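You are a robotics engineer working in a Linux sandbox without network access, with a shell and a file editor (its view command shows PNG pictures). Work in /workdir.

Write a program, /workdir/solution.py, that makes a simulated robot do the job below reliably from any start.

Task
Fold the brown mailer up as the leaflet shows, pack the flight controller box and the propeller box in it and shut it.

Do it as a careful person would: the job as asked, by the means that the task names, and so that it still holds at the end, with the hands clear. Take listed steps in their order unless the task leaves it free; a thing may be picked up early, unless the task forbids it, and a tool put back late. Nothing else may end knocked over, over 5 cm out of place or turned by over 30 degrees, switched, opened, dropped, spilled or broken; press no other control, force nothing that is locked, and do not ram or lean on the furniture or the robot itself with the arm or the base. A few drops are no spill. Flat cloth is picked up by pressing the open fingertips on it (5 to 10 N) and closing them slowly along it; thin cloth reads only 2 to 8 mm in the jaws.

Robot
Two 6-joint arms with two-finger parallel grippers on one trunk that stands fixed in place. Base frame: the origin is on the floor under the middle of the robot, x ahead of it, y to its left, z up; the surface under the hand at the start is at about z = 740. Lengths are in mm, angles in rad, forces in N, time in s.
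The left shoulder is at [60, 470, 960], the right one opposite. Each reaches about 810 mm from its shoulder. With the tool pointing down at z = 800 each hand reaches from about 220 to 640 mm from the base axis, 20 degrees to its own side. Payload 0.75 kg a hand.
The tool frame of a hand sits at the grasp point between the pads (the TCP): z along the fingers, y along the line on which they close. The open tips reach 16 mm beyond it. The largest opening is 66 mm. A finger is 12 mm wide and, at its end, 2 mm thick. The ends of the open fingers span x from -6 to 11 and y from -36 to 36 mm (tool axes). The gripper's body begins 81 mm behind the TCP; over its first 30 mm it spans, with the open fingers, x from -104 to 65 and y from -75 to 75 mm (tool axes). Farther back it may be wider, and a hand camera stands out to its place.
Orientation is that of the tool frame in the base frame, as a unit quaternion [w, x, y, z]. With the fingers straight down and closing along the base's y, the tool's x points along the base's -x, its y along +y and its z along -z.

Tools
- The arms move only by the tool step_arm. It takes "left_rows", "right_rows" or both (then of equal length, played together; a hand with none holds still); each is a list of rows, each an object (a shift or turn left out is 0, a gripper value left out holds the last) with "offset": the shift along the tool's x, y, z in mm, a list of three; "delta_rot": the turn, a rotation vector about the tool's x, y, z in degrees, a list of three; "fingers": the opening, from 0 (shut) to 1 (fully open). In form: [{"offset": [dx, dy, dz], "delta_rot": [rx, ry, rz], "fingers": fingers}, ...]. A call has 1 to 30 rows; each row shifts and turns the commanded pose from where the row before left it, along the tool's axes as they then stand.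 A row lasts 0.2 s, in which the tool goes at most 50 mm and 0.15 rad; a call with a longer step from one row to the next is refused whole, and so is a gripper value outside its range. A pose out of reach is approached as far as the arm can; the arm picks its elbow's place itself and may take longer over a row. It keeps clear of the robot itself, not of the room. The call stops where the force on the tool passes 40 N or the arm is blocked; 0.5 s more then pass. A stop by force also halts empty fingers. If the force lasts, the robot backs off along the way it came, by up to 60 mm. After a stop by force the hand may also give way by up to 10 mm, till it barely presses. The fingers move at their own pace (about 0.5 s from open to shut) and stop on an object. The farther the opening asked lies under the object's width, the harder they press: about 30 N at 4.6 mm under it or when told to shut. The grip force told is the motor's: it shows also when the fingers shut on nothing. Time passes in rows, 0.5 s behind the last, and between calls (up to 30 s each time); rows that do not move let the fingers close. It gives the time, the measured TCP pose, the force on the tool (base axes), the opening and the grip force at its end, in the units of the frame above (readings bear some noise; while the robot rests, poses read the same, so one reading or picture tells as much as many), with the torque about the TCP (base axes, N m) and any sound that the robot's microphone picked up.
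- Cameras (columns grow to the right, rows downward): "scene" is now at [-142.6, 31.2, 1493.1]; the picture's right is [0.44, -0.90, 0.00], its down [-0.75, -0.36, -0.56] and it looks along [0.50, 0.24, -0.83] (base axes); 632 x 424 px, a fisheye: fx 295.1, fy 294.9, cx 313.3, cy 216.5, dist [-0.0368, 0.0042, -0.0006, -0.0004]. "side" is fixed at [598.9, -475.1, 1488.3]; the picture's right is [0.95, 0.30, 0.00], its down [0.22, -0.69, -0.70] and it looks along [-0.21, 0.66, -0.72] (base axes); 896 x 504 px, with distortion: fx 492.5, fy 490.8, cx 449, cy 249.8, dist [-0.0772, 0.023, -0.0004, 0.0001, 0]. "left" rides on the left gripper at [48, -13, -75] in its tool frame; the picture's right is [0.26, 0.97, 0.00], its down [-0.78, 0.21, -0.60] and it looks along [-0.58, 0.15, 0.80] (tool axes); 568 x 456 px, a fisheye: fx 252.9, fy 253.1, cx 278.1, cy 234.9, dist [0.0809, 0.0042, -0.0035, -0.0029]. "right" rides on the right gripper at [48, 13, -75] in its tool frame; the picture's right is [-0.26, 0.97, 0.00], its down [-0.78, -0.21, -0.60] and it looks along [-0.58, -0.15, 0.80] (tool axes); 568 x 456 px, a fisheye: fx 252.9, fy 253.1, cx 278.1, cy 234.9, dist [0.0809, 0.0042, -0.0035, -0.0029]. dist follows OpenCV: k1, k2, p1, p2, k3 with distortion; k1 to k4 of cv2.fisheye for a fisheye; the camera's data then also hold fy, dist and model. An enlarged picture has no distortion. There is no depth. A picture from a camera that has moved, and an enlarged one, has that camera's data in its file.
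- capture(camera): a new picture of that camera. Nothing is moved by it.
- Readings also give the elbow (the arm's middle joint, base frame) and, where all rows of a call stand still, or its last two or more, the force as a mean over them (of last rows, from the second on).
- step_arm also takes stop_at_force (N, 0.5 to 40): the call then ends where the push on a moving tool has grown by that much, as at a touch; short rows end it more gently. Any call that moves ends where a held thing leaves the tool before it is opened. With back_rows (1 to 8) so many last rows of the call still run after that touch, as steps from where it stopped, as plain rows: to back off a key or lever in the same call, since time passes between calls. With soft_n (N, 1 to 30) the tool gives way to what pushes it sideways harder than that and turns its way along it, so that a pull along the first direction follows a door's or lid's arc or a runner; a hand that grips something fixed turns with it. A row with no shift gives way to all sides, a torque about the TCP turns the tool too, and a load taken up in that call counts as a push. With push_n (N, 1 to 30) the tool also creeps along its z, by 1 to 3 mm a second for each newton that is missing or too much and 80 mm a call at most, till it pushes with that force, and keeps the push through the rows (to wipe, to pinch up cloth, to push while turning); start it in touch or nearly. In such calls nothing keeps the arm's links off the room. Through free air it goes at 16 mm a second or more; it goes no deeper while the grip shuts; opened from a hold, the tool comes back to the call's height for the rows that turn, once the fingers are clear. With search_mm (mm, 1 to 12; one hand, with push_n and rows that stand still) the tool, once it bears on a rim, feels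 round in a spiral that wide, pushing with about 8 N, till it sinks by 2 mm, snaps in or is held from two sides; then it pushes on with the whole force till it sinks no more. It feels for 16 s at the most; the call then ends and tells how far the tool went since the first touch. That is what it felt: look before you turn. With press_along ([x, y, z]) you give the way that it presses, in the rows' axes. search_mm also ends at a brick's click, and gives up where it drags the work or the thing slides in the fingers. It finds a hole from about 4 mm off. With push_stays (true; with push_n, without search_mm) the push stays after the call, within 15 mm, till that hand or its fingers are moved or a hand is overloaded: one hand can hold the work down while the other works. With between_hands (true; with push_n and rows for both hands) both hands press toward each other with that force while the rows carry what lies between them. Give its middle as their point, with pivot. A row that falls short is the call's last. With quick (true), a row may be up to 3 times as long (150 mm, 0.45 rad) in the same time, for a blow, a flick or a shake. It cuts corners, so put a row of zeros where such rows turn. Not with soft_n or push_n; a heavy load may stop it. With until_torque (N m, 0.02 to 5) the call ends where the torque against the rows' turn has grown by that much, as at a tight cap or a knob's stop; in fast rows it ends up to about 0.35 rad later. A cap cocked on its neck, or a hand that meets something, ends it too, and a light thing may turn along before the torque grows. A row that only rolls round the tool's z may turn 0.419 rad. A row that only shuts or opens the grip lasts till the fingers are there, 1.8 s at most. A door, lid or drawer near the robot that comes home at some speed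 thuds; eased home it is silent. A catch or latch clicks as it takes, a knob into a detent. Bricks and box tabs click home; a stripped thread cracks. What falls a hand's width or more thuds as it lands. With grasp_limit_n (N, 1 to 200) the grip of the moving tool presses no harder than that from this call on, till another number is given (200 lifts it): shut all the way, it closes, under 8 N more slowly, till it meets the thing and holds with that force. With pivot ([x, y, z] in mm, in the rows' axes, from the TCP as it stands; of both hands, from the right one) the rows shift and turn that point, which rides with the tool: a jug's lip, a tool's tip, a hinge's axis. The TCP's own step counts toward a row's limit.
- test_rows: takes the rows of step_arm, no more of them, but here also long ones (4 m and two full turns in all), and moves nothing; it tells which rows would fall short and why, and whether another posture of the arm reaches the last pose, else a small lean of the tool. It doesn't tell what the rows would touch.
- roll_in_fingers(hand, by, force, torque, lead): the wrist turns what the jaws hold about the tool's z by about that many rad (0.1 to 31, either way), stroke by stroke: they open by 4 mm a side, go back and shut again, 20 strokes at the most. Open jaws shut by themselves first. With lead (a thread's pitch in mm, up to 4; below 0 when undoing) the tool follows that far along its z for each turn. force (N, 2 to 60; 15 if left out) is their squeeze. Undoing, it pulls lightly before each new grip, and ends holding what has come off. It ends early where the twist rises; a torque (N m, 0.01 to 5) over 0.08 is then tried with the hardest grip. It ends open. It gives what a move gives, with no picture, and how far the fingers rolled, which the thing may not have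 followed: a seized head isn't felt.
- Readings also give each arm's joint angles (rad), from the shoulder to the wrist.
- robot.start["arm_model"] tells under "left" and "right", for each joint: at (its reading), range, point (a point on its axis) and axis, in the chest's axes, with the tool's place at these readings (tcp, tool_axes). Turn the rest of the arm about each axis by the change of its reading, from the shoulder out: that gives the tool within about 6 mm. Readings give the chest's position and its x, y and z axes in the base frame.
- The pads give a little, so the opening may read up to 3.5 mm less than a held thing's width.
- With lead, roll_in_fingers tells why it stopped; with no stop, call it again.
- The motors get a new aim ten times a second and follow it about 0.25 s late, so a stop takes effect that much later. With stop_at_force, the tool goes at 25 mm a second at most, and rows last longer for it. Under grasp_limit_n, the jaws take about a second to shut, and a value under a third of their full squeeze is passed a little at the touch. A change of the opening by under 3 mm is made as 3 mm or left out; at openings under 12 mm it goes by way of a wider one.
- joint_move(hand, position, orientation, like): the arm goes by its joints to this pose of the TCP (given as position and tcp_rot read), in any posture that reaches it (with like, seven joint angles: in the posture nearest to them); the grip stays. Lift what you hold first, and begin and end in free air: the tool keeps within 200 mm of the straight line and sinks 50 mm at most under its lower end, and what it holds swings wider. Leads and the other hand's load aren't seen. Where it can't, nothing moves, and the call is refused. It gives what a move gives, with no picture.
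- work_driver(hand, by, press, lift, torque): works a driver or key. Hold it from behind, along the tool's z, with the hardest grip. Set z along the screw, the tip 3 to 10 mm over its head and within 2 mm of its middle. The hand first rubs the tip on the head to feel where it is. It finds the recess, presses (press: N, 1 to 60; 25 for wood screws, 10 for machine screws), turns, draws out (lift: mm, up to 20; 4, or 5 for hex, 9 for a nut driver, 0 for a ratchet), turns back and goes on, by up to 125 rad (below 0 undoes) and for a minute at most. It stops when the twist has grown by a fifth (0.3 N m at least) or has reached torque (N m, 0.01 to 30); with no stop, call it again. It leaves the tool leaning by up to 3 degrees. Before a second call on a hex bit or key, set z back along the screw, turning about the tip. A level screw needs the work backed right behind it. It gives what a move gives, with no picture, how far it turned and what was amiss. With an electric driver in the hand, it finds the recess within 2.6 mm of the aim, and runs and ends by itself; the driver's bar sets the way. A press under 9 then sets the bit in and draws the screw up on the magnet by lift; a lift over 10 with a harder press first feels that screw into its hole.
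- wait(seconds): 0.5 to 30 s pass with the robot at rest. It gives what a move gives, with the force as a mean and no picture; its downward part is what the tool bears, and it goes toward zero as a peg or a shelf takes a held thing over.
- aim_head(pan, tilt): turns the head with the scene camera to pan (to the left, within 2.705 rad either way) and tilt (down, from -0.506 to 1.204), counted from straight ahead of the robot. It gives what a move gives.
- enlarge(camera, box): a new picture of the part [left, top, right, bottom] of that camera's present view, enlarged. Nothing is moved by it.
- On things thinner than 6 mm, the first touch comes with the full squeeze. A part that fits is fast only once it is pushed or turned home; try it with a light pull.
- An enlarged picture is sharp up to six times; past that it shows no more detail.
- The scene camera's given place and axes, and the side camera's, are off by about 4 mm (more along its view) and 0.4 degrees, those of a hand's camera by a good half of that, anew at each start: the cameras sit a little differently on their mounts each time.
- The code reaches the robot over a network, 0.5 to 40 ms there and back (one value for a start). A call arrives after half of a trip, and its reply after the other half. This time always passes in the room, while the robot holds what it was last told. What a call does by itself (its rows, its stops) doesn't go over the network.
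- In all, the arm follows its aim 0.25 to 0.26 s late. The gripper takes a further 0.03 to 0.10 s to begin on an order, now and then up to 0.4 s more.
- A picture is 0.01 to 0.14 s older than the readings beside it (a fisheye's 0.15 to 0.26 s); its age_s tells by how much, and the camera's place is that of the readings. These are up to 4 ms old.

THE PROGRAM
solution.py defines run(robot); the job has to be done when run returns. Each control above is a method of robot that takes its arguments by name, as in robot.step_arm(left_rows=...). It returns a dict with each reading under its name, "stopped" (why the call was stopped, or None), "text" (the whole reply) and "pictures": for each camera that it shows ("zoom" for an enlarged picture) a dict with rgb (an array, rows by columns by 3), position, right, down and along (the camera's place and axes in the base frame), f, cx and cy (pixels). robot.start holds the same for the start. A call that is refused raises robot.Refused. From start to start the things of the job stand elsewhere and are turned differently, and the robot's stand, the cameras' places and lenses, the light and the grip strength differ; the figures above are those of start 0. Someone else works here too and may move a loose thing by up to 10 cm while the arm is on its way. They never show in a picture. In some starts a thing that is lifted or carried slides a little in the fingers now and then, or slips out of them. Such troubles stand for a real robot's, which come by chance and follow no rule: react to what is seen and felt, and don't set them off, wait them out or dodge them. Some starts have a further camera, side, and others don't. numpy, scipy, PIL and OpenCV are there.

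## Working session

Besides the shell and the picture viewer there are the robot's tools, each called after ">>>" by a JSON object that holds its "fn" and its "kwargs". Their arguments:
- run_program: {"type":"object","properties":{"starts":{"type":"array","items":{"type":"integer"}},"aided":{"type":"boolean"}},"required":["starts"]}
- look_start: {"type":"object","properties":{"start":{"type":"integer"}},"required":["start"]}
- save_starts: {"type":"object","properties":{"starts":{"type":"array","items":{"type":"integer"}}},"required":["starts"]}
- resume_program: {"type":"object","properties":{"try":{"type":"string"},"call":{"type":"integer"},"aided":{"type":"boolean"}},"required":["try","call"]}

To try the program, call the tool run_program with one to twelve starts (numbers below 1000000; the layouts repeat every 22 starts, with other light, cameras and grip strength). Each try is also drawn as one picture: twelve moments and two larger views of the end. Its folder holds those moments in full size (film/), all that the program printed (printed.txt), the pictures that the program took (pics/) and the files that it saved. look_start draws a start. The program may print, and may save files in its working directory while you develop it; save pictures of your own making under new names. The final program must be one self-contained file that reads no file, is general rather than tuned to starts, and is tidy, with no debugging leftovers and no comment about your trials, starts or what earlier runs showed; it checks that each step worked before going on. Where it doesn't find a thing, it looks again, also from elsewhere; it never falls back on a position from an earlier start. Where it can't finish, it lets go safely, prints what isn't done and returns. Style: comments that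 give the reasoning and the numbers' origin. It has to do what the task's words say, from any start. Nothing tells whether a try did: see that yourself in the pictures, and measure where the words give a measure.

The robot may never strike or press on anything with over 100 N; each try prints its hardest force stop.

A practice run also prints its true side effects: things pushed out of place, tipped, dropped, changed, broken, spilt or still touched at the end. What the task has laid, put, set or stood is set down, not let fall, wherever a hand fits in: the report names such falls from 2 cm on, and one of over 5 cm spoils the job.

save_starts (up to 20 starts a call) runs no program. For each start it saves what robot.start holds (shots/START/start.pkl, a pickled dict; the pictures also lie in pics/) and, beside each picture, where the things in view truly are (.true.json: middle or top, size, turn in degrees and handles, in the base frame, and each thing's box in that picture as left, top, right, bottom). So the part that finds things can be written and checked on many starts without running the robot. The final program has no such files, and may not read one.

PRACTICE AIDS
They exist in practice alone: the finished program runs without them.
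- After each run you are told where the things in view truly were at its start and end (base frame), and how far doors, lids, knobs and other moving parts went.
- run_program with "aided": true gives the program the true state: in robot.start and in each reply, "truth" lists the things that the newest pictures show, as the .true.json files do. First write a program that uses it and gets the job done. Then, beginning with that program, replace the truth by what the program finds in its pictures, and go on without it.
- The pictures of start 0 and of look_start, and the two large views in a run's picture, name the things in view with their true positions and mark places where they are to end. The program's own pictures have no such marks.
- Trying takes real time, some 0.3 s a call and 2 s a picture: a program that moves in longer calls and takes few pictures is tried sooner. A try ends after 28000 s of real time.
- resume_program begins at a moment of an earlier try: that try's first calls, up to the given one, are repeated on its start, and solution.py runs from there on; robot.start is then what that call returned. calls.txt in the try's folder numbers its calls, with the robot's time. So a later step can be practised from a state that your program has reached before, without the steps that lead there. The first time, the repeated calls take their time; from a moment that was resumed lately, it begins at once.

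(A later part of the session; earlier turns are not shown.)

```bash
cd /workdir; cat src/e_work.py
```

```text
# ---------------------------------------------------------------------------------------------
# Working on the mailer. Places are given in its frame and written for the right hand; the left
# hand mirrors them. A stance is (azimuth, lean, spin) as in attitude().
# ---------------------------------------------------------------------------------------------
# Both hands reach all of the blank here, and it stays on the table and clear of the battery packs.
HOME = Mailer(372, 84, -90)
AWAY = (400, -50, 240), (-30, 10, -90)      # where a hand waits, out of the head camera's view
LOOKOUT = (200, -20, 200), (0, 25, -90)      # from here a hand's camera sees all of the mailer
BESIDE = (235, 0, 120)                      # here a hand can turn any way without touching the standing lid
# Poses from which the hand cameras see the blank with all joints of the wrist turned differently.
SURVEY = (((150, 0, 120), (-30, 5, 0)), ((110, -10, 65), (-20, 35, 85)), ((130, 60, 90), (10, 30, 40)),
          ((120, 20, 75), (-70, 25, -90)), ((110, 40, 70), (15, 48, -100)), ((110, 90, 80), (-35, 25, -150)))
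ON_SIDE_PANEL, ASTRIDE_WALL = (0, 20, -90), (-86, 22, -85)      # stances that clear the standing walls and lid
# Places on the blank, well inside a panel, where a fingertip can press.
PRESS_SPOTS = np.array([(side * x, y, 0.0) for side in (-1, 1) for x, y in (
    (125, -25), (125, 0), (125, 25), (192, 0), (60, 0), (0, -85), (60, -88), (0, 88), (60, 88), (0, 170), (50, 170))])


class Worker:
    def __init__(self, hands, eyes):
        self.hands, self.eyes = hands, eyes
        self.left, self.right = self.arms = hands.left, hands.right
        self.short = 0.0                    # how far short of HOME the flat blank has to stay
        self.locked = []                    # the arms on whose side the wall has clicked home

    @property
    def mailer(self):
        return self.eyes.mailer

    def at(self, arm, place, stance, gap=0.0, force=(0, 0, 0), finger=0, frame=None):
        """A waypoint. With finger = +1 or -1, place is that of the fingertip on that side of the tool's
        y axis, not of the middle between the two."""
        mirror = vec(arm.side, 1, 1)
        axes = attitude(*stance) if isinstance(stance, tuple) else stance
        place = np.array(place, float) - finger * axes[:, 1] * gap / 2
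        axes = mirror[:, None] * axes * vec(1, arm.side, 1)
        return (frame or self.mailer).pose(place * mirror, axes, gap, np.array(force, float) * mirror)

    def tip(self, arm, finger=0):
        """Where the hand, or one fingertip, truly is, in the terms of at()."""
        place, axes = self.hands.where(arm)
        mirror = vec(arm.side, 1, 1)
        return self.mailer.local(place + finger * arm.side * axes[:, 1] * self.hands.gap(arm) / 2) * mirror

    def go(self, arm, path, step=32.0, free=False):
        return self.hands.move({arm: path}, step, trim=[arm] if free else [])

    def stance_now(self, arm):
        """The tool axes that the hand was last told, in the terms of at()."""
        return vec(arm.side, 1, 1)[:, None] * (self.mailer.axes.T @ arm.true_pose(arm.q)[1]) * vec(1, arm.side, 1)

    def leave(self, arm, *places):
        """Draw the hand back by way of these places to its own side, without turning it."""
        axes, gap = self.stance_now(arm), self.hands.gap(arm)
        self.go(arm, [self.at(arm, place, axes, gap) for place in (*places, BESIDE)], 24, free=True)

    def come(self, arm, stance, gap, *places):
        """Turn the hand while it is beside the mailer, then bring it in by way of these places."""
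        self.go(arm, [self.at(arm, place, stance, gap) for place in (BESIDE, *places)], 28, free=True)

    def go_away(self, *arms):
        self.hands.move({arm: [self.at(arm, *AWAY, OPEN, frame=HOME)] for arm in arms}, trim=arms)

    def draw_back(self):
        """After a snag the hands let go of the card, back out along their fingers and go aside."""
        for arm in sorted(self.arms, key=lambda arm: -arm.force[2]):    # a holding hand is the last to go
            (place, axes), gap = self.hands.where(arm), min(OPEN, self.hands.gap(arm) + 8)
            if self.tip(arm)[0] > 300:
                continue
            way = [Pose(place - back * axes[:, 2] + 0.2 * back * Z, axes, gap) for back in (0, 10, 40, 70, 95)]
            for _ in range(3):
                try:
                    self.go(arm, [pose for pose in way if arm.joints_for(pose.place, axes) is not None] or way, 10)
                    self.go(arm, [Pose(*self.hands.where(arm))], free=True)
                    self.go(arm, [self.at(arm, (*BESIDE[:2], max(BESIDE[2], self.tip(arm)[2])), AWAY[1], gap)], 20, free=True)
                    break
                except Snag:
                    way = way[2:] or way
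        self.go_away(*self.arms)

    def look(self, expected=None):
        """Look at the mailer with the head camera, and if need be again with the hands away or from a hand."""
        for elsewhere in (None, None, self.right, self.left):
            try:
                if elsewhere:
                    self.go(elsewhere, [self.at(elsewhere, *LOOKOUT, OPEN, frame=HOME)], free=True)
                    self.hands.wait(0.6)
                self.eyes.look(expected, elsewhere and self.eyes.hand_view(elsewhere))
                return
            except Snag:
                self.go_away(*self.arms)
        raise Trouble("the mailer is no longer seen")

    def attempt(self, what, step, expected):
        """Take a step and look at the creases that it works on."""
        trace("--", what)
        self.align()
        try:
            expected = step() or expected
        except Snag as snag:
            print(f"{what}: {snag}")
            trace("SNAG", snag)
            check("snag")
            self.draw_back()
        self.look(expected)

    def persist(self, what, step, expected, done, tries=3):
        """Take a step again until it is seen to be done."""
        for _ in range(tries):
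            if not done(self.mailer.angles):
                self.attempt(what, step, expected)
        if not done(self.mailer.angles):
            raise Trouble(f"{what} did not work in {tries} tries")

    def survey(self):
        """Find the blank and calibrate both arms on it."""
        for _ in range(3):
            self.go_away(*self.arms)
            if not self.eyes.find_blank():
                continue
            views = [self.eyes.head_view(self.mailer.origin + self.mailer.axes @ vec(0, 70, 0), 250)]
            for place, stance in SURVEY:
                self.hands.move({arm: [self.at(arm, place, stance, OPEN, frame=HOME)] for arm in self.arms},
                                trim=self.arms)
                self.hands.wait(0.6)        # the arm settles, and a picture is up to 0.26 s old
                views += [self.eyes.hand_view(arm) for arm in self.arms]
            if self.eyes.calibrate(views):
                return
        raise Trouble("the flat mailer was not found")

    def align(self):
        """Bring the mailer to HOME. The blank slides to within a few mm; the tray is dragged less exactly."""
        near, square = (18, 8) if self.locked else (9, 3)
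        for _ in range(9):
            start, angles = self.mailer, self.mailer.angles
            flat = angles["back"] < 20
            shift, swing = HOME.origin - flat * self.short * X - start.origin, wrap(HOME.heading - start.heading)
            trace("align", shift, swing)
            if np.linalg.norm(shift) < near and abs(swing) < square:
                return
            if angles["flap"] > 20 or not self.locked and max(angles["left outer"], angles["right outer"]) > 10:
                return                      # there is nothing to take it by
            part = shift * min(1, 90 / np.linalg.norm(shift)), np.clip(swing, -30, 30)
            try:
                self.drag(self.locked[0], *part) if self.locked else self.slide(*part)
            except Snag as snag:
                print(f"moving the mailer: {snag}")
                trace("SNAG", snag)
                self.draw_back()
            self.go_away(*self.arms)
            self.look()
            stuck = (start.origin + shift - self.mailer.origin)[0] > 6
            if flat and stuck and np.linalg.norm(shift) < 40 and abs(swing) < 10:   # the flap has met the leaflet's stand
                self.short = min(30, HOME.origin[0] - self.mailer.origin[0])
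        if np.linalg.norm(shift) > 30 or abs(swing) > 10:
            raise Trouble("the mailer does not slide into reach")

    def slide(self, shift, swing):
        """Rubber grips card better than card grips the table, so the blank follows two fingertips that press
        on it far apart. Once a wall stands they press on the side panels."""
        start, left, right = self.mailer, self.left, self.right
        flat = start.angles["back"] < 20

        def carried(spot, share):
            return start.origin + share * shift + spot @ about(Z, start.heading + share * swing).T

        def footing(arm):
            """A spot to press on, and the tool's axes, that are within easy reach all the way."""
            wish = vec(385, 105 - 140 * arm.side, TABLE)
            nearest = sorted(PRESS_SPOTS, key=lambda spot: np.linalg.norm(carried(spot, 0.5) - wish))
            for spot in nearest[:3] if flat else [145 * arm.side * X]:
                for lean in (28, 18, 8) if flat else (20, 35, 48):
                    axes = attitude(-120 * arm.side, lean, 180) if flat else self.at(arm, Z, (0, lean, -90)).axes
                    if all(arm.joints_for(carried(spot, share) + height * Z, axes, 0.1) is not None
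                           for share in (0, 0.5, 1) for height in (0, 80)):
                        return spot, axes
            raise Snag(f"the {arm.name} hand finds nothing to press on")

        footings = {arm: footing(arm) for arm in self.arms}

        def poses(share, height, lead=dict.fromkeys(self.arms, 0), rows=1):
            return {arm: [Pose(carried(spot, share) + height * Z + lead[arm], axes, 0)] * rows
                    for arm, (spot, axes) in footings.items()}

        def behind(share):
            return {arm: (path[0].place - self.hands.where(arm)[0]) * (X + Y) for arm, path in poses(share, 0).items()}

        if not flat:
            self.hands.move({arm: [self.at(arm, BESIDE, ON_SIDE_PANEL)] for arm in self.arms}, trim=self.arms)
        self.hands.move(poses(0, 60))
        self.hands.move(poses(0, 10), 16, trim=self.arms)
        self.hands.move(poses(0, 10, rows=7), push_n=6)
        landed, lead = behind(0), dict.fromkeys(self.arms, 0)
        self.hands.move(poses(0.5, 10), 4, push_n=6)
        # The soft arms trail by up to 25 mm. They are led on until they have made that up, but for what
        # would only stretch the card, and are eased before they lift.
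        for _ in range(4):
            self.hands.move(poses(1, 10, lead, rows=2), 4, push_n=6)
            lag = {arm: now - landed[arm] for arm, now in behind(1).items()}
            across = unit(carried(footings[left][0], 1) - carried(footings[right][0], 1))
            lag = {arm: lag[arm] + arm.side * across * (across @ (lag[left] - lag[right])) / 2 for arm in lag}
            trace("lag", lag[left], lag[right])
            lead = {arm: np.clip(lead[arm] + lag[arm], -35, 35) for arm in lag}
            if max(map(np.linalg.norm, lag.values())) < 2.5 or any(
                    arm.joints_for(path[0].place, path[0].axes, 0.03) is None for arm, path in poses(1, 10, lead).items()):
                break
        self.hands.move(poses(1, 10), 8, push_n=6)
        self.hands.move(poses(1, 80), 12, trim=self.arms)
        self.eyes.mailer = Mailer(*(start.origin + shift)[:2], start.heading + swing, start.angles)

    def drag(self, arm, shift, swing):
        """Take the mailer by a locked side wall and draw it over the table."""
        start, grip = self.mailer, (EAR_X, -10, 42)
        self.come(arm, ASTRIDE_WALL, 40, (150, -10, 100), (EAR_X, -10, 90))
        self.go(arm, [self.at(arm, grip, ASTRIDE_WALL, 40)], 10)
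        self.hands.move({arm: [self.at(arm, grip, ASTRIDE_WALL)] * 6}, grasp_limit_n=30)
        self.eyes.mailer = Mailer(*(start.origin + shift)[:2], start.heading + swing, start.angles)
        self.go(arm, [self.at(arm, grip, ASTRIDE_WALL)], 5)
        self.go(arm, [self.at(arm, grip, ASTRIDE_WALL, 40)] * 4)
        self.leave(arm, (EAR_X, -10, 90), (150, -10, 100))

    def hold(self, arm, x, y, stance, gap=0, newtons=18, level=CARD):
        """Press the card down with the fingertips, which hover 10 mm over the spot."""
        self.go(arm, [self.at(arm, (x, y, level + 1), stance, gap, (0, 0, -8))], 5)
        touch = self.tip(arm)
        trace("hold", touch)
        if abs(touch[2] - level - 1) > 5:
            raise Snag("the holding hand did not come down on the card")
        self.go(arm, [self.at(arm, touch, stance, gap, -newtons * Z)])
```

```bash
cd /workdir; cat src/f_fold.py
```

```text
PRYING = (0, 11, -90)                       # the lean keeps the inner finger off the card
CREASE_MOMENT = 0.95                        # N mm per mm of length that a crease takes while it is folded
SPATULA = (0, 60, -90)                      # low enough for the lower finger to slip under a pried panel

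# The left hand folds the front and the back wall, in stances that go by the wall's angle. The right one holds
# the blank: its stance, its opening, its way in and the spot where it presses. One fingertip keeps the blank
# from turning only if it stands roughly in line with the push.
Wall = namedtuple("Wall", "name end stances holding span way_in spot")
# The lid goes on from the back wall, so there the hand turns along and keeps it between its fingers.
BACK = Wall("back", 1, {0: SPATULA, 25: (3, 71, -68), 60: (9, 77, -28), 100: (33, 63, 28), 130: (55, 49, 50), 165: (60, 47, 51)},
            (-72, 39, 42), 0, [(170, -20, 80), (50, -15, 45)], (20, -20))
FRONT = Wall("front", -1, {0: SPATULA, 30: (-12, 64, -125), 60: (-22, 58, -158), 125: (-25, 56, -160), 160: (-26, 51, -161)},
             (-86, 20, 94), 56, [(170, 5, 100), (45, 5, 90)], (38, 34))


class Folder(Worker):
    """The folding steps. A crease springs back by four tenths of the angle that it was bent to, so
    walls and ears are folded nearly flat for a few seconds and then stand square by themselves."""

    def __init__(self, hands, eyes):
        super().__init__(hands, eyes)
        self.pried = Counter()

    def pry(self, arm, crease, reach, degrees):
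        """Raise a flat panel, which ends `reach` mm beyond its crease. No finger gets under
        it, so the outer fingertip stands on the table, pushes against the panel's edge and takes it along by
        friction. Too light a foot climbs the edge, too heavy a one sticks to the table: attempts differ."""
        down, push = ((3, 7), (5, 9), (2, 6), (7, 11))[self.pried[arm, *crease] % 4]
        self.pried[arm, *crease] += 1

        def pose(radius, angle, force, lift=0.0):
            return self.at(arm, crease + radius * (X * cos(angle) + Z * sin(angle)) + lift * Z, PRYING, 50, force, -1)

        self.go(arm, [pose(reach + 8, 0, 0 * Z, 40), pose(reach + 8, 0, 0 * Z, 11)], 16, free=True)
        self.go(arm, [pose(reach + 8, 0, -4 * Z)], 4)
        crease = vec(crease[0], crease[1], self.tip(arm, -1)[2])
        self.go(arm, [pose(reach + 8, 0, -down * Z - 2 * X), pose(reach, 0, -down * Z - push * X)], 3)
        trace("edge", crease[2], self.tip(arm, -1) - reach * X - crease)
        radius = self.tip(arm, -1)[0] - crease[0]
        self.go(arm, [pose(radius, a, Z - np.interp(degrees - a, (-6, 12), (0, 5)) * (X * cos(a) + Z * sin(a)))
                      for a in (0, 3, *np.linspace(8, degrees, 8))], 7)
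        self.go(arm, [pose(reach + 22, a, 0 * Z) for a in (degrees - 5, 25)], 16, free=True)

    def behind(self, wall, angle, x, radius, load=0):
        """The left hand's lower finger behind the wall. Past 134 degrees the ears' roots bear on the base."""
        along, inward = vec(0, wall.end * cos(angle), sin(angle)), vec(0, -wall.end * sin(angle), cos(angle))
        place = vec(x, wall.end * WALL_Y, 0) + radius * along + np.interp(angle, (0, 45), (2, -2)) * inward
        gap = OPEN if wall is BACK else np.interp(angle, (100, 130), (OPEN, 30))
        force = CREASE_MOMENT * 180 / radius * inward - np.interp(angle, (125, 158), (0, 13)) * Z
        return self.at(self.left, place, blend(angle, wall.stances), gap, load * force, finger=-1)

    def swing(self, wall, start, stop, x, radius, loads):
        count = int(abs(stop - start) / 9) + 2
        self.go(self.left, [self.behind(wall, angle, x, radius, load) for angle, load
                            in zip(np.linspace(start, stop, count), np.linspace(*loads, count))], 12)

    def hold_blank(self, wall, spot):
        """The right hand comes in, or steps over from where it holds, and presses on this spot."""
        arm = self.right
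        if arm.force.any():
            self.go(arm, [self.at(arm, (*place, 16), wall.holding, wall.span) for place in (self.tip(arm)[:2], spot)], 16, free=True)
        else:
            self.come(arm, wall.holding, wall.span, *wall.way_in, (*spot, 13))
        self.hold(arm, *spot, wall.holding, wall.span)

    def leave_blank(self, wall):
        self.leave(self.left)
        self.leave(self.right, (*self.tip(self.right)[:2], 13), *wall.way_in[::-1])

    def pry_handle(self, handle, crease, reach):
        """A finger would wedge under the wall itself. So a small panel on it is pried up as a handle."""
        self.come(self.left, PRYING, 50)
        for _ in range(5):
            if self.mailer.angles[handle] <= 10:
                self.pry(self.left, crease, reach, 50)
                self.go(self.left, [self.at(self.left, (180, crease[1], 40), PRYING, 50, finger=-1)], 20, free=True)
                self.eyes.look({handle: 15})
        if self.mailer.angles[handle] <= 10:
            raise Snag(f"the {handle} does not come off the table")

    def slip_under(self, *places):
        poses = [self.at(self.left, place, SPATULA, OPEN, finger=-1) for place in places]
        self.go(self.left, poses[:1], 20, free=True)
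        self.go(self.left, poses[1:], 8)

    def lift_back_wall(self):
        """Lift the lid by its wing until it is upright, after which the back wall stays ajar."""
        self.hold_blank(BACK, (70, 145))
        self.pry_handle("left wing", vec(WING_X, 176, 0), WING_END - WING_X)
        self.hold_blank(BACK, vec(*BACK.spot) + (0, 6 + self.short))
        self.slip_under((160, 180, 14), (145, 180, 5), (108, 180, 5), (92, 180, 7), (74, 180, 13))
        check("in")
        self.swing(BACK, 8, 96, 74, 123, (1, 1))
        check("96")
        self.swing(BACK, 85, 40, 78, 123, (0.5, 0))
        self.go(self.left, [self.behind(BACK, 36, 175, 123)], 16, free=True)
        self.leave_blank(BACK)

    def lift_front_wall(self):
        """Lift the front wall by its ear and get the finger behind it. Returns the finger's angle there."""
        self.hold_blank(FRONT, (38, 2))
        self.pry_handle("left front ear", vec(EAR_X, -76, 0), EAR_END - EAR_X)
        self.slip_under((160, -100, 14), (150, -100, 5), (125, -104, 5), (100, -107, 6), (76, -108, 7))
        self.swing(FRONT, 10, 80, 79, 53, (1, 1))
        check("75")
        self.swing(FRONT, 70, 20, 82, 53, (0.5, 0))
        # The pried ear would dig into the card beside the base like a pawl, so it is bent back flat.
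        self.go(self.left, [self.behind(FRONT, *spot) for spot in ((15, 170, 53), (80, 170, 42), (80, 130, 42))], 16, free=True)
        self.go(self.left, [self.behind(FRONT, angle, 130, 38, -0.4) for angle in (60, 45, 30, 15, 6, 6)], 8)
        self.go(self.left, [self.behind(FRONT, *spot) for spot in ((35, 140, 40), (35, 170, 45), (8, 170, 53))], 16, free=True)
        self.go(self.left, [self.behind(FRONT, 8, 110, 53), self.behind(FRONT, 12, 66, 53)], 10, free=True)
        self.hold_blank(FRONT, FRONT.spot)
        return 12

    def fold_wall(self, wall, radius):
        """Fold the wall over, with the finger this far from its crease, and hold it while the crease settles."""
        ajar = min(self.mailer.angles[wall.name] - 12, 58)
        if ajar < 10:
            ajar = self.lift_front_wall()
        else:
            self.hold_blank(wall, wall.spot)
            self.come(self.left, blend(ajar, wall.stances), OPEN)
            self.go(self.left, [self.behind(wall, ajar, x, radius) for x in (185, 66)], 16, free=True)
        check("behind")
        self.swing(wall, ajar + 8, 110, 66, radius, (0.6, 1))
        check("110")
        self.swing(wall, 115, 158, 66, radius, (1, 1))
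        self.hands.wait(20 if wall is BACK else 10)
        check("158")
        self.swing(wall, 150, 75, 66, radius, (0.7, 0))
        self.go(self.left, [self.behind(wall, 70, 190, radius)])
        self.leave_blank(wall)

    def raise_walls(self):
        self.persist("lifting the back wall", self.lift_back_wall, {"back": 42, "lid": 2, "left wing": 20},
                     lambda angles: angles["back"] > 22)
        D.stage("lift")
        # The lid's weight pulls the back wall outward. Under 85 degrees its ears would keep the side walls from locking.
        for radius in (57, 59, 61):
            if 22 < self.mailer.angles["back"] < 86:
                self.attempt("raising the back wall", lambda: self.fold_wall(BACK, radius), {"back": 88, "lid": -20, "left wing": 20})
        if self.mailer.angles["back"] < 75:
            raise Trouble("the back wall does not stay up")
        D.stage("back")
        self.persist("raising the front wall", lambda: self.fold_wall(FRONT, 53),
                     {"front": 88, "left front ear": -12, "right front ear": -20}, lambda angles: angles["front"] > 78)

    def fold_ear(self, arm, wall):
        """Shut fingers come in low from the side and take the ear round until it nearly meets its wall."""
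        end = 1 if wall == "back" else -1
        stances = {"back": {20: (8, 56, -22), 95: (-3, 51, -19), 170: (-20, 55, -33)},
                   "front": {20: (-8, 56, -35), 95: (0, 51, -25), 170: (21, 55, -19)}}[wall]
        height = 22                         # low down, where the wall gives least
        root = vec(EAR_X, end * (WALL_Y + height / np.tan(np.radians(max(60, self.mailer.angles[wall])))), height)

        def pose(angle, radius=42, load=0, lift=0):
            along, inward = vec(cos(angle), -end * sin(angle), 0), vec(-sin(angle), -end * cos(angle), 0)
            place = root + radius * along + np.interp(angle, (90, 150), (-4, 0)) * inward + lift * Z
            return self.at(arm, place, blend(angle, stances), 0, load * CREASE_MOMENT * 58 / radius * inward)

        start = -60 if wall == "back" else -45      # folding the wall over has bent its ears back by up to 45 and 25 degrees
        self.go(arm, [pose(10, 72, lift=20), pose(-25, 72, lift=14), pose(start, 66, lift=8), pose(start, lift=6)], 20, free=True)
        self.go(arm, [pose(angle, load=1) for angle in np.linspace(start + 15, 170, 21)], 10)
        self.hands.wait(1)
        self.go(arm, [pose(angle) for angle in (150, 130, 110, 90, 70)] + [pose(40, 60), pose(25, 72, lift=20)], 14)

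    def fold_ears_on(self, arm):
        holder, beside = self.hands.other(arm), ON_SIDE_PANEL
        self.come(holder, beside, 0, (180, 0, 35), (140, 0, 13))
        self.hold(holder, 140, 0, beside, newtons=20)
        self.come(arm, (8, 56, -22), 0, (190, 50, 50))
        for wall in ("back", "front"):
            if self.mailer.angles[f"{arm.name} {wall} ear"] < 78:
                self.fold_ear(arm, wall)
        self.leave(arm)
        if arm is self.left:
            self.stand_walls(arm)
        self.leave(holder, (143, 0, 15), (180, 0, 35))

    def fold_ears(self):
        for arm in (self.right, self.left):
            ears = {f"{arm.name} {wall} ear": 92 for wall in ("back", "front")}
            wanted = dict.fromkeys(ears, 78) | ({"back": 82, "front": 82} if arm is self.left else {})
            self.persist(f"folding the {arm.name} ears in", lambda: self.fold_ears_on(arm),
                         {"front": 86, "back": 86} | ears, lambda angles: all(angles[c] >= wanted[c] for c in wanted))

    def stand_walls(self, arm):
        """A worked crease stays anywhere within 17 degrees, and folding the ears has pushed the walls to
        the outer end of that range. There the ears would stand in the way of the side walls' tops."""
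        def pose(place, stance):
            return self.at(arm, place, stance, 0, force=(0, 0, 0))

        stance = (18, 56, -20)
        self.come(arm, stance, 0, (165, 135, 105))
        lid = self.mailer.angles["lid"]
        self.go(arm, [pose(vec(120, WALL_Y + 3, 0) + HEIGHT * vec(0, cos(a), sin(a)) + 66 * vec(0, cos(a + lid), sin(a + lid)), stance)
                      for a in (54, 70, 82, 91, 91, 80)] + [pose((165, 85, 125), stance)], 10)
        self.leave(arm)
        self.come(arm, PRYING, 0, (110, -92, 90))
        self.go(arm, [pose((60, y, z), PRYING) for y, z in ((-92, 80), (-92, 48), (-59, 48), (-59, 48), (-72, 48), (-75, 90))], 10)
        self.leave(arm, (150, -60, 110))

    def roll_side(self, arm):
        """Raise the outer wall, roll the inner one over the ears and pinch the two together."""
        holder, holding = self.hands.other(arm), (0, 8, 55)
        stances = {65: (8, 50, -90), 110: (8, 45, -90), 150: (3, 35, -90), 180: (-25, 21, -90), 210: (-66, 21, -89),
                   240: (-82, 22, -88), 270: ASTRIDE_WALL}
        clicks = self.hands.clicks
        self.come(holder, holding, 0, (170, -15, 100), (40, -15, 90), (40, -10, 13))
        self.hold(holder, 40, -10, holding, newtons=17)

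        def pose(angle, finger, radius=42, load=1):
            """A fingertip behind the inner wall, which has turned by this angle in all."""
            outer, stance = np.clip(angle - 35, 0, 90), blend(angle, stances)
            place = vec(SIDE_X, 0, CARD / 2)
            for length, toward in ((HEIGHT, outer), (INNER_X - TOP_X, (outer + angle) / 2), (radius, angle), (2, angle - 90)):
                place += length * vec(cos(toward), 0, sin(toward))
            force = load * (1.2 if outer < 90 else CREASE_MOMENT * 108 / radius) * vec(-sin(angle), 0, cos(angle))
            behind_wall = (place[0] - SIDE_X - np.interp(angle, (170, 200), (16, 3))) / attitude(*stance)[0, 1]
            return self.at(arm, place, stance, OPEN if angle < 130 else min(OPEN, behind_wall), force, finger)

        self.come(arm, PRYING, 50)
        if self.mailer.angles[arm.name + " outer"] < 18:
            for _ in range(5):
                self.pry(arm, vec((TOP_X + INNER_X) / 2, 0, 0), INNER_END - (TOP_X + INNER_X) / 2, 62)
                self.go(arm, [self.at(arm, (265, 0, 45), PRYING, 50, finger=-1)], 20, free=True)
                self.eyes.look({arm.name + " inner": 15})
                if self.mailer.angles[arm.name + " inner"] + self.mailer.angles[arm.name + " top"] > 8:
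                    break
            # The outer finger slips under the pried wall and lifts the whole side. It comes down only
            # just beyond the wall's edge, since other things lie close by.
            self.go(arm, [pose(22, -1, 84, 0), pose(14, -1, 76, 0)], 20, free=True)
            self.go(arm, [pose(8, -1, 70, 0), pose(8, -1, 52, 0)] + [pose(angle, -1) for angle in range(16, 127, 10)], 9)
            check("126")
            self.go(arm, [pose(angle, -1, 42, 0) for angle in (105, 85, 65, 48)] + [pose(40, -1, 95, 0)], 16)
        # Now the inner finger rolls it, while the outer one keeps the outer wall from springing back.
        self.go(arm, [self.at(arm, (x, 0, z), stances[65], OPEN, finger=1) for x, z in ((235, 130), (235, 80), (200, 78))], 20, free=True)
        radii = {70: (36,), 130: (24,), 190: (22,), 232: (51,), 265: (35,)}
        self.go(arm, [pose(angle, 1, *blend(angle, radii)) for angle in range(70, 191, 10)], 9)
        check("190")
        self.go(arm, [pose(angle, 1, *blend(angle, radii)) for angle in range(197, 233, 7)], 5)
        check("232")
        self.go(arm, [pose(angle, 1, *blend(angle, radii)) for angle in range(235, 266, 5)], 3)
        check("265")

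        def pinch(height, gap, push=0):
            return self.at(arm, (EAR_X, 0, height), stances[270], gap, -push * Z)

        for push in (14, 18, 22):
            self.hands.move({arm: [pinch(33, 0)] * 5}, grasp_limit_n=30)
            self.hands.move({arm: [pinch(33, 0), pinch(28, 0, push - 2), pinch(16, 0, push)]}, 3, grasp_limit_n=push / 2 + 2)
            check("down")
            self.hands.move({arm: [pinch(20, 0), pinch(20, 24), pinch(20, 24)]}, grasp_limit_n=30)
            if self.hands.clicks >= clicks + 2:
                break
            self.go(arm, [pinch(33, 18)], 8)
        self.leave(arm, (EAR_X, -10, 90), (150, -20, 110))
        self.leave(holder, (40, -10, 15), (40, -15, 90), (170, -15, 100))
        if self.hands.clicks == clicks:
            raise Snag("the tabs did not click")
        self.locked.append(arm)
        self.eyes.fix({f"{arm.name} {part}": angle for part, angle in
                       (("top", 81), ("inner", 99), ("front ear", 90), ("back ear", 90))})
        return {arm.name + " outer": 90}

    def roll_sides(self):
        for arm in self.arms:
            outer, top, inner = (f"{arm.name} {part}" for part in ("outer", "top", "inner"))
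            self.persist(f"locking the {arm.name} side wall", lambda: self.roll_side(arm),
                         {outer: 45, inner: 50, top: 40}, lambda angles: arm in self.locked and angles[outer] > 80, tries=4)
            self.eyes.fix({outer: 90, "front": 89.5, "back": 89.5})
            D.stage("roll_" + arm.name)
```

```bash
cd /workdir; cat src/f_pack.py src/g_lid.py
```

```text
GRIP_HEIGHT = 6.0                           # fingertips above a box's underside
LOW, HIGH = 38, 88                          # fingertips while a box passes over the table, and over the tray's wall
PACKING_LEAN = 14                           # toward the front, which keeps the hand's camera off the lid
# The hand as blocks (corner, opposite corner) in tool axes from the fingertips: rail, motor and two cameras.
BULK = np.array([[(-24, -76, -115), (14, 76, -90)], [(-42, -30, -230), (30, 30, -115)],
                 [(-118, -21, -156), (-40, 21, -112)], [(36, -27, -112), (65, 27, -85)]], float)
TRUNK_X = 200                               # the robot keeps a low hand at least this far ahead of its middle


class Packer(Folder):
    """Moves the two boxes: out of the blank's way at first, and into the tray later."""

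    def __init__(self, hands, eyes):
        super().__init__(hands, eyes)
        # Parked (x, y, heading), a box is clear of the blank at HOME and of the hands that fold it. The
        # berths in the tray leave room for a finger between the boxes and for the wings beside them.
        self.boxes = {self.right: Box("flight controller box", 68, 52, 2, (567, -125, 0), (28, 2)),
                      self.left: Box("propeller box", 92, 40, 1, (400, 505, 56), (33, 3))}

    def in_tray(self, place):
        return self.mailer.angles["left outer"] > 45 and np.all(np.abs(self.mailer.local(place)[:2]) < (SIDE_X, WALL_Y))

    def holds(self, arm):
        """The pads give, so the opening reads a little less than the box's width."""
        return abs(self.hands.gap(arm) - self.boxes[arm].size[1] + 1) < 3.5 and self.hands.grip(arm) > 4

    def glance(self, arm, place, reach):
        """Look for this hand's box near a place with the hand's own camera."""
        self.hands.wait(0.6)
        view = self.eyes.hand_view(arm)
        keep(view.picture["rgb"])
        return self.boxes[arm].find(view, place, (reach, reach))

    def seek(self, arm):
        """Find this hand's box: with the head camera on its half of the table, else with the hand's."""
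        box, middle = self.boxes[arm], HOME.origin + vec(70, -220 * arm.side, 0)
        self.go_away(*self.arms)
        if box.find(self.eyes.head_view(middle, 340), middle, (220, 310)):
            return
        for place, below in (((170, -40, 190), (20, 0, 0)), ((250, 100, 150), (250, 130, 0)), ((380, 0, 150), (380, 20, 0))):
            self.go(arm, [self.at(arm, place, (-60, PACKING_LEAN, 120), OPEN, frame=HOME)], free=True)
            if self.glance(arm, self.at(arm, below, (0, 0, 0), frame=HOME).place, 170):
                return self.go_away(arm)
        raise Trouble(f"the {box.name} is not seen")

    def room_for(self, arm, place, axes, gap):
        """Whether the hand can come straight down on this place without touching the card or the robot."""
        card = np.vstack([RIMS[name][0] @ rotation.T + shift for name, (rotation, shift) in self.mailer.panel_frames().items()])
        card = card[card[:, 2] > TABLE + 8]
        fingers = [[(-7 - d / 2.7, -gap / 2 - 3 - d / 2.4, -d), (6 + d / 3.7, gap / 2 + 3 + d / 2.4, 10 - d)] for d in range(10, 70, 10)]
        blocks = np.vstack([BULK + np.array([[-4], [4]]), fingers])
        for height in range(0, 120, 10):
            seen = ((card - place - height * Z) @ axes)[:, None]
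            if arm.joints_for(place + height * Z, axes, 0.05) is None or np.any(np.all((seen > blocks[:, 0]) & (seen < blocks[:, 1]), axis=2)):
                return False
        return place[0] + np.minimum(BULK[:, 0] * axes[0], BULK[:, 1] * axes[0]).sum(axis=1).min() > TRUNK_X - 15

    def pick(self, arm, leans):
        """Take the box by its long sides. The hand leans along it, so that the pads lie flat. Returns the lean."""
        box = self.boxes[arm]
        inside = self.in_tray(box.place)
        gap = box.size[1] + 12 if inside else OPEN

        def pose(height, gap=gap):
            return Pose(vec(*box.place[:2], TABLE + CARD * inside + height), attitude(end + 180, lean, end), gap)

        for _ in range(4):                  # until the box lies still under the hand
            ways = [(lean, end) for lean in leans for end in box.heading + vec(0, 180)
                    if self.room_for(arm, box.place + GRIP_HEIGHT * Z, attitude(end + 180, lean, end), gap)]
            if not ways:
                raise Snag(f"there is no room to grasp the {box.name}")
            lean, end = max(ways, key=lambda way: (way[0] == ways[0][0], cos(way[1] - box.parking[2])))
            place = box.place
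            if inside:
                self.come(arm, (-90, PACKING_LEAN, 90), gap, (170, -15, 115))
            self.go(arm, [pose(115), pose(80)], free=True)
            if not self.glance(arm, place, 40):
                self.draw_back()
                self.seek(arm)
            elif np.linalg.norm(box.place - place) < 12 and abs(sin(box.heading - end)) < 0.2:
                end += wrap(2 * (box.heading - end)) / 2
                break
        else:
            raise Snag(f"the {box.name} is not where it was seen")
        self.go(arm, [pose(80), pose(28)], 16, free=True)
        self.hands.move({arm: [pose(GRIP_HEIGHT)]}, 7)
        trace("pick", self.hands.where(arm)[0] - box.place, lean, end)
        if self.hands.where(arm)[0][2] > pose(GRIP_HEIGHT + 7).place[2]:
            raise Snag(f"a finger has come down on top of the {box.name}")
        self.hands.move({arm: [pose(GRIP_HEIGHT, 0)] * 6}, grasp_limit_n=20)
        self.carry(arm, [pose(HIGH if inside else LOW, 0)], 10)
        return lean

    def carry(self, arm, path, step):
        if self.holds(arm):
            self.hands.move({arm: path}, step, trim=[arm], again=0)
        trace("carry", self.hands.gap(arm), self.hands.grip(arm))
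        if not self.holds(arm):
            raise Snag(f"the {self.boxes[arm].name} is not in the fingers")

    def set_down(self, arm, place, axes):
        """Lower the box until it bears on this place, let go of it and lift the hand."""
        gap = self.boxes[arm].size[1] + 8
        self.carry(arm, [Pose(place + (GRIP_HEIGHT + 18) * Z, axes, 0)], 10)
        self.go(arm, [Pose(place + GRIP_HEIGHT * Z, axes, 0, -2 * Z)], 4)
        trace("down", self.hands.where(arm)[0] - place, self.hands.gap(arm))
        if self.hands.where(arm)[0][2] > place[2] + GRIP_HEIGHT + 12:
            raise Snag(f"the {self.boxes[arm].name} does not go down")
        self.hands.move({arm: [Pose(place + GRIP_HEIGHT * Z, axes, gap)] * 4}, grasp_limit_n=200)
        self.go(arm, [Pose(place + height * Z, axes, gap) for height in (30, 85)], 10, free=True)

    def take_to_parking(self, arm, lean):
        x, y, heading = self.boxes[arm].parking
        card = np.vstack(list(self.mailer.corners().values()))
        spots = [vec(x, y - arm.side * out, TABLE) for out in range(0, 30, 5)]
        place = next((spot for spot in spots if np.linalg.norm(card - spot, axis=1).min() > 50), spots[-1])
        axes = attitude(heading + 180, abs(lean), heading + 180 * (lean < 0))
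        if self.tip(arm)[2] > LOW + 20:
            self.carry(arm, [self.at(arm, spot, self.stance_now(arm)) for spot in ((170, -10, HIGH), (235, 0, LOW))], 16)
        if self.mailer.angles["back"] > 20 and self.tip(arm)[0] < 230:      # round the standing lid's wing
            self.carry(arm, [self.at(arm, (240, self.tip(arm)[1], LOW), self.stance_now(arm))], 16)
        self.carry(arm, [Pose(place + LOW * Z, axes, 0)], 20)
        self.set_down(arm, place, axes)

    def parked(self, arm):
        box = self.boxes[arm]
        return np.linalg.norm(box.place[:2] - box.parking[:2]) < 30 and abs(sin(box.heading - box.parking[2])) < 0.3

    def stowed(self, arm):
        """Whether the box lies in the tray where it is clear of the wing and the flap."""
        box, turned = self.boxes[arm], self.boxes[arm].heading - self.mailer.heading - 90
        x, y, _ = self.mailer.local(box.place) * vec(arm.side, 1, 1)
        return abs(x - box.berth[0]) < 12 and abs(sin(turned)) < 0.22 and -52 < y - box.size[0] / 2 < 59 - box.size[0]

    def take_to_tray(self, arm):
        box, stance = self.boxes[arm], (-90, PACKING_LEAN, 90)
        x, y = box.berth
        if self.tip(arm)[2] < LOW + 20:
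            self.carry(arm, [self.at(arm, place, stance) for place in (
                (240, max(40, self.tip(arm)[1] - 80), LOW), (235, 30, LOW), (170, -10, LOW + 10), (155, -10, HIGH))], 20)
        self.carry(arm, [self.at(arm, place, stance) for place in ((x, -8, HIGH), (x, y, HIGH))], 20)
        # The box may have slid along between the fingers, and the long one has only 7 mm to spare at each end.
        self.hands.wait(0.6)
        middle = self.hands.where(arm)[0] - GRIP_HEIGHT * Z
        share, place, _ = box.match(self.eyes.hand_view(arm), middle, vec(16, 16), 1, self.mailer.heading + vec(-90, 90))
        trace("in hand", share, self.mailer.axes.T @ (place - middle))
        y -= (place - middle) @ self.mailer.axes[:, 1] * (share > 0.5)
        berth = self.at(arm, (x, y, CARD), stance)
        self.carry(arm, [self.at(arm, (x, y, HIGH), stance)], 10)
        self.set_down(arm, berth.place, berth.axes)
        seen = self.glance(arm, berth.place, 30)
        trace("in tray", self.mailer.local(box.place), box.heading - self.mailer.heading)
        self.leave(arm, (x, -10, 95), (170, -15, 100))
        return seen and self.stowed(arm)

    def move_box(self, arm, into_tray=False):
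        """Bring this hand's box to its parking place, or by way of that into the tray."""
        box, lean = self.boxes[arm], PACKING_LEAN
        for attempt in range(7):
            trace("--", box.name, into_tray, attempt)
            self.seek(arm)
            if self.parked(arm) and not into_tray:
                return
            try:
                self.look()
                if into_tray:
                    self.align()
                straight = into_tray and (self.parked(arm) or self.in_tray(box.place) and attempt % 2)
                lean = self.pick(arm, (PACKING_LEAN,) if straight else (PACKING_LEAN, -14, 25, -25, 35))
                if not straight:
                    self.take_to_parking(arm, lean)
                elif self.take_to_tray(arm):
                    return
            except Snag as snag:
                print(f"moving the {box.name}: {snag}")
                trace("SNAG", snag)
                check("snag")
                if self.holds(arm):
                    here, axes = self.hands.where(arm)
                    self.carry(arm, [Pose(vec(*here[:2], TABLE + (HIGH if self.tip(arm)[0] < 150 else LOW)), axes, 0)], 10)
                    self.take_to_parking(arm, lean)
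                self.draw_back()
        raise Trouble(f"the {box.name} could not be moved")

    def make_room(self):
        """The flight controller box lies where the blank has to go, the other where the left hand has to."""
        self.move_box(self.right)
        self.look()
        self.align()
        for arm in self.arms:
            self.move_box(arm)

    def pack_both(self):
        for arm in self.boxes:
            self.move_box(arm, into_tray=True)


HINGE, LID = vec(0, WALL_Y, HEIGHT + CARD / 2), FLAP_Y - LID_Y      # the lid's crease on the tray, and its length
ALOFT = (235, 40, 200)                      # here a level hand can turn without sweeping the table
IN_TRAY, INTO_TRAY = (-84, 19, 92), ((170, -50, 100), (30, -50, 90), (30, -34, 66))


def slope(degrees):
    """The direction of a panel that is tipped forward from the upright by this angle."""
    return vec(0, -sin(degrees), cos(degrees))


class Closer(Packer):
    """Folds the lid's flap and wings and tucks them in."""

    def come_aloft(self, arm, path):
        """Raise the hand beside the mailer, turn it there and bring it in along the path."""
        self.go(arm, [self.at(arm, ALOFT, self.stance_now(arm), self.hands.gap(arm)),
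                      Pose(self.at(arm, ALOFT, (0, 0, 0)).place, path[0].axes, path[0].gap), *path], 28, free=True)

    @property
    def lid(self):
        """How far the lid is tipped forward from the upright."""
        return self.mailer.angles["lid"] + self.mailer.angles["back"] - 90

    def hold_tray(self, arm):
        """Press on the box on this side. The hand comes in along the front wall, clear of the folded flap."""
        x = self.boxes[arm].berth[0]
        self.come(arm, IN_TRAY, 0, *INTO_TRAY, (x, -8, 31))
        self.hold(arm, x, -8, IN_TRAY, newtons=15, level=CARD + 18)

    def free_tray(self, arm):
        self.leave(arm, self.tip(arm) + 2 * Z, self.tip(arm) + 10 * Z, *INTO_TRAY[::-1])

    def fold_flap(self, arm):
        """Pinch the flap from the side and twist it over. The hand points a little toward the lid, so that
        its body passes the wing, which is still flat."""
        lid, start = self.lid, self.mailer.angles["flap"]

        def pose(flap, gap=0, back=0):
            along = slope(lid + flap)
            z, y = -cos(20) * X - sin(20) * along, -slope(lid + flap + 90)
            place = HINGE + LID * slope(lid) + 42 * along + 55 * X - back * z
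            return self.at(arm, place, np.array([np.cross(y, z), y, z]).T, gap)

        self.come_aloft(arm, [pose(start, 44, back) for back in (150, 50)])
        self.go(arm, [pose(start, 44)], 12, free=True)
        self.hands.move({arm: [pose(start)] * 6}, grasp_limit_n=30)
        check("pinched")
        self.go(arm, [pose(flap) for flap in np.linspace(start, 135, 15)], 10)
        check("135")
        self.hands.wait(8)
        self.go(arm, [pose(flap) for flap in np.linspace(135, 70, 7)], 10)
        self.go(arm, [pose(70, 36)] * 4 + [pose(70, 36, back) for back in (50, 150)], 16, free=True)
        check("flap")

    def fold_wing(self, arm):
        """The front finger takes the wing round, and the other goes behind the lid, so that the two can
        squeeze the wing flat. The first push makes the lid nod by some 14 degrees."""
        lid = self.lid

        def pose(angle, radius, gap=None, load=0):
            nod = load * np.interp(angle, (-30, 10, 45, 90, 120), (0, 13, 10, 3, 0))
            up, ahead = slope(lid + nod), slope(lid + nod + 90)
            along, inward = cos(angle) * X + sin(angle) * ahead, cos(angle) * ahead - sin(angle) * X
            place = HINGE + 58 * up + WING_X * X + radius * along - 3 * inward
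            axes = about(X, lid) @ attitude(np.interp(angle, (20, 110), (15, 0)), 68, 0)
            gap = max(30, radius * sin(angle) + np.interp(angle, (90, 130), (14, 6))) if gap is None else gap
            return self.at(arm, place, axes, gap, load * CREASE_MOMENT * 100 / radius * inward * (angle < 120), finger=1)

        self.come_aloft(arm, [pose(-15, 125), pose(-32, 70), pose(-32, 46)])
        self.go(arm, [pose(angle, np.interp(angle, (95, 135), (45, 34)), load=1) for angle in range(-15, 51, 13)], 8)
        check("w50")
        self.go(arm, [pose(angle, np.interp(angle, (95, 135), (45, 34)), load=1) for angle in range(60, 141, 10)], 8)
        check("w140")
        self.hands.move({arm: [pose(155, 34, 20)] + [pose(172, 34, 0)] * 6}, 6, grasp_limit_n=12)
        check("w172")
        self.hands.wait(2)
        self.go(arm, [pose(angle, 34) for angle in (150, 150, 130, 110, 90, 70)] + [pose(35, 70), pose(15, 140)], 12, free=True)
        check("wing")

    def fold_lid_parts_on(self, arm):
        holder = self.hands.other(arm)
        self.hold_tray(holder)
        if self.mailer.angles["flap"] < 50:
            self.fold_flap(arm)
            self.eyes.look({"lid": -17, "flap": 65})
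        if self.mailer.angles[arm.name + " wing"] < 86:
            self.fold_wing(arm)
        self.leave(arm)
        self.free_tray(holder)

    def fold_lid_parts(self):
        for arm in (self.right, self.left):
            wing = arm.name + " wing"
            self.persist(f"folding the flap and the {wing}", lambda attempt: self.fold_lid_parts_on(arm),
                         {"lid": -15, "flap": 65, wing: 95}, lambda angles: angles["flap"] >= 50 and angles[wing] >= 86)

    def tuck(self):
        """The left hand straddles the crease between lid and flap, so that its opening sets the flap's angle,
        and carries the lid round until the flap is inside the front wall. The right hand presses it home."""
        arm, helper, start = self.left, self.right, self.lid

        def pose(lid, flap, wider=0, back=0, down=0, x=30):
            apex = lid + flap / 2 + 90
            axes = about(X, apex - 180) @ attitude(0, np.interp(lid, (-10, 55), (45, 3)), 0)
            place = HINGE + LID * slope(lid) + 33 * sin(flap / 2) * slope(apex) + x * X - back * axes[:, 2]
            return self.at(arm, place, axes, min(OPEN, 66 * cos(flap / 2) + CARD + wider), -down * slope(lid))

        def on_lid(lid, lift=0, push=0, x=55):
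            place = HINGE + 75 * slope(lid) - (CARD / 2 + lift) * slope(lid + 90) + x * X
            return self.at(helper, place, (12, 50, 0), 0, push * slope(lid + 90))

        flap = self.mailer.angles["flap"]
        self.come(helper, (12, 50, 0), 0)
        if start < 62:
            self.come_aloft(arm, [pose(start, flap, 20, 35, x=x) for x in (130, 30)])
            self.go(arm, [pose(start, flap, 20)], 12, free=True)
            check("over")
            self.go(arm, [pose(start, a) for a in np.linspace(flap, 115, 6)] + [pose(start, 115, down=2)], 5)
            self.go(arm, [pose(a, 115, down=np.interp(a, (10, 40), (3, 0))) for a in np.linspace(start, max(start, 45), 10)], 7)
            check("45")
            self.go(arm, [pose(a, 118) for a in np.linspace(max(start, 45), 72, 6)], 5)
            check("70")
        lid = max(start, 68)
        self.go(helper, [on_lid(lid, 45, x=120), on_lid(lid, 16)], 16, free=True)
        self.go(helper, [on_lid(max(start, 70), push=3)], 4)
        if start < 62:
            self.go(arm, [pose(72, 118, 12)] * 4 + [pose(72, 118, 12, back) for back in (20, 50, 130)], 10, free=True)
            self.leave(arm)
        check("opened")
        self.go(helper, [on_lid(80, push=4), on_lid(90, push=8)], 4)
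        self.hands.wait(10)                 # the crease settles
        self.go(helper, [on_lid(90, lift) for lift in (0, 10, 60)], 8, free=True)
        self.leave(helper)
        self.hands.wait(5)                  # a lid that the flap does not hold would rise in this time

    def shut(self):
        self.persist("shutting the lid", lambda attempt: self.tuck(), {"lid": 90, "flap": 88}, lambda angles: self.lid > 85)
        self.go_away(*self.arms)
        check("end")
```

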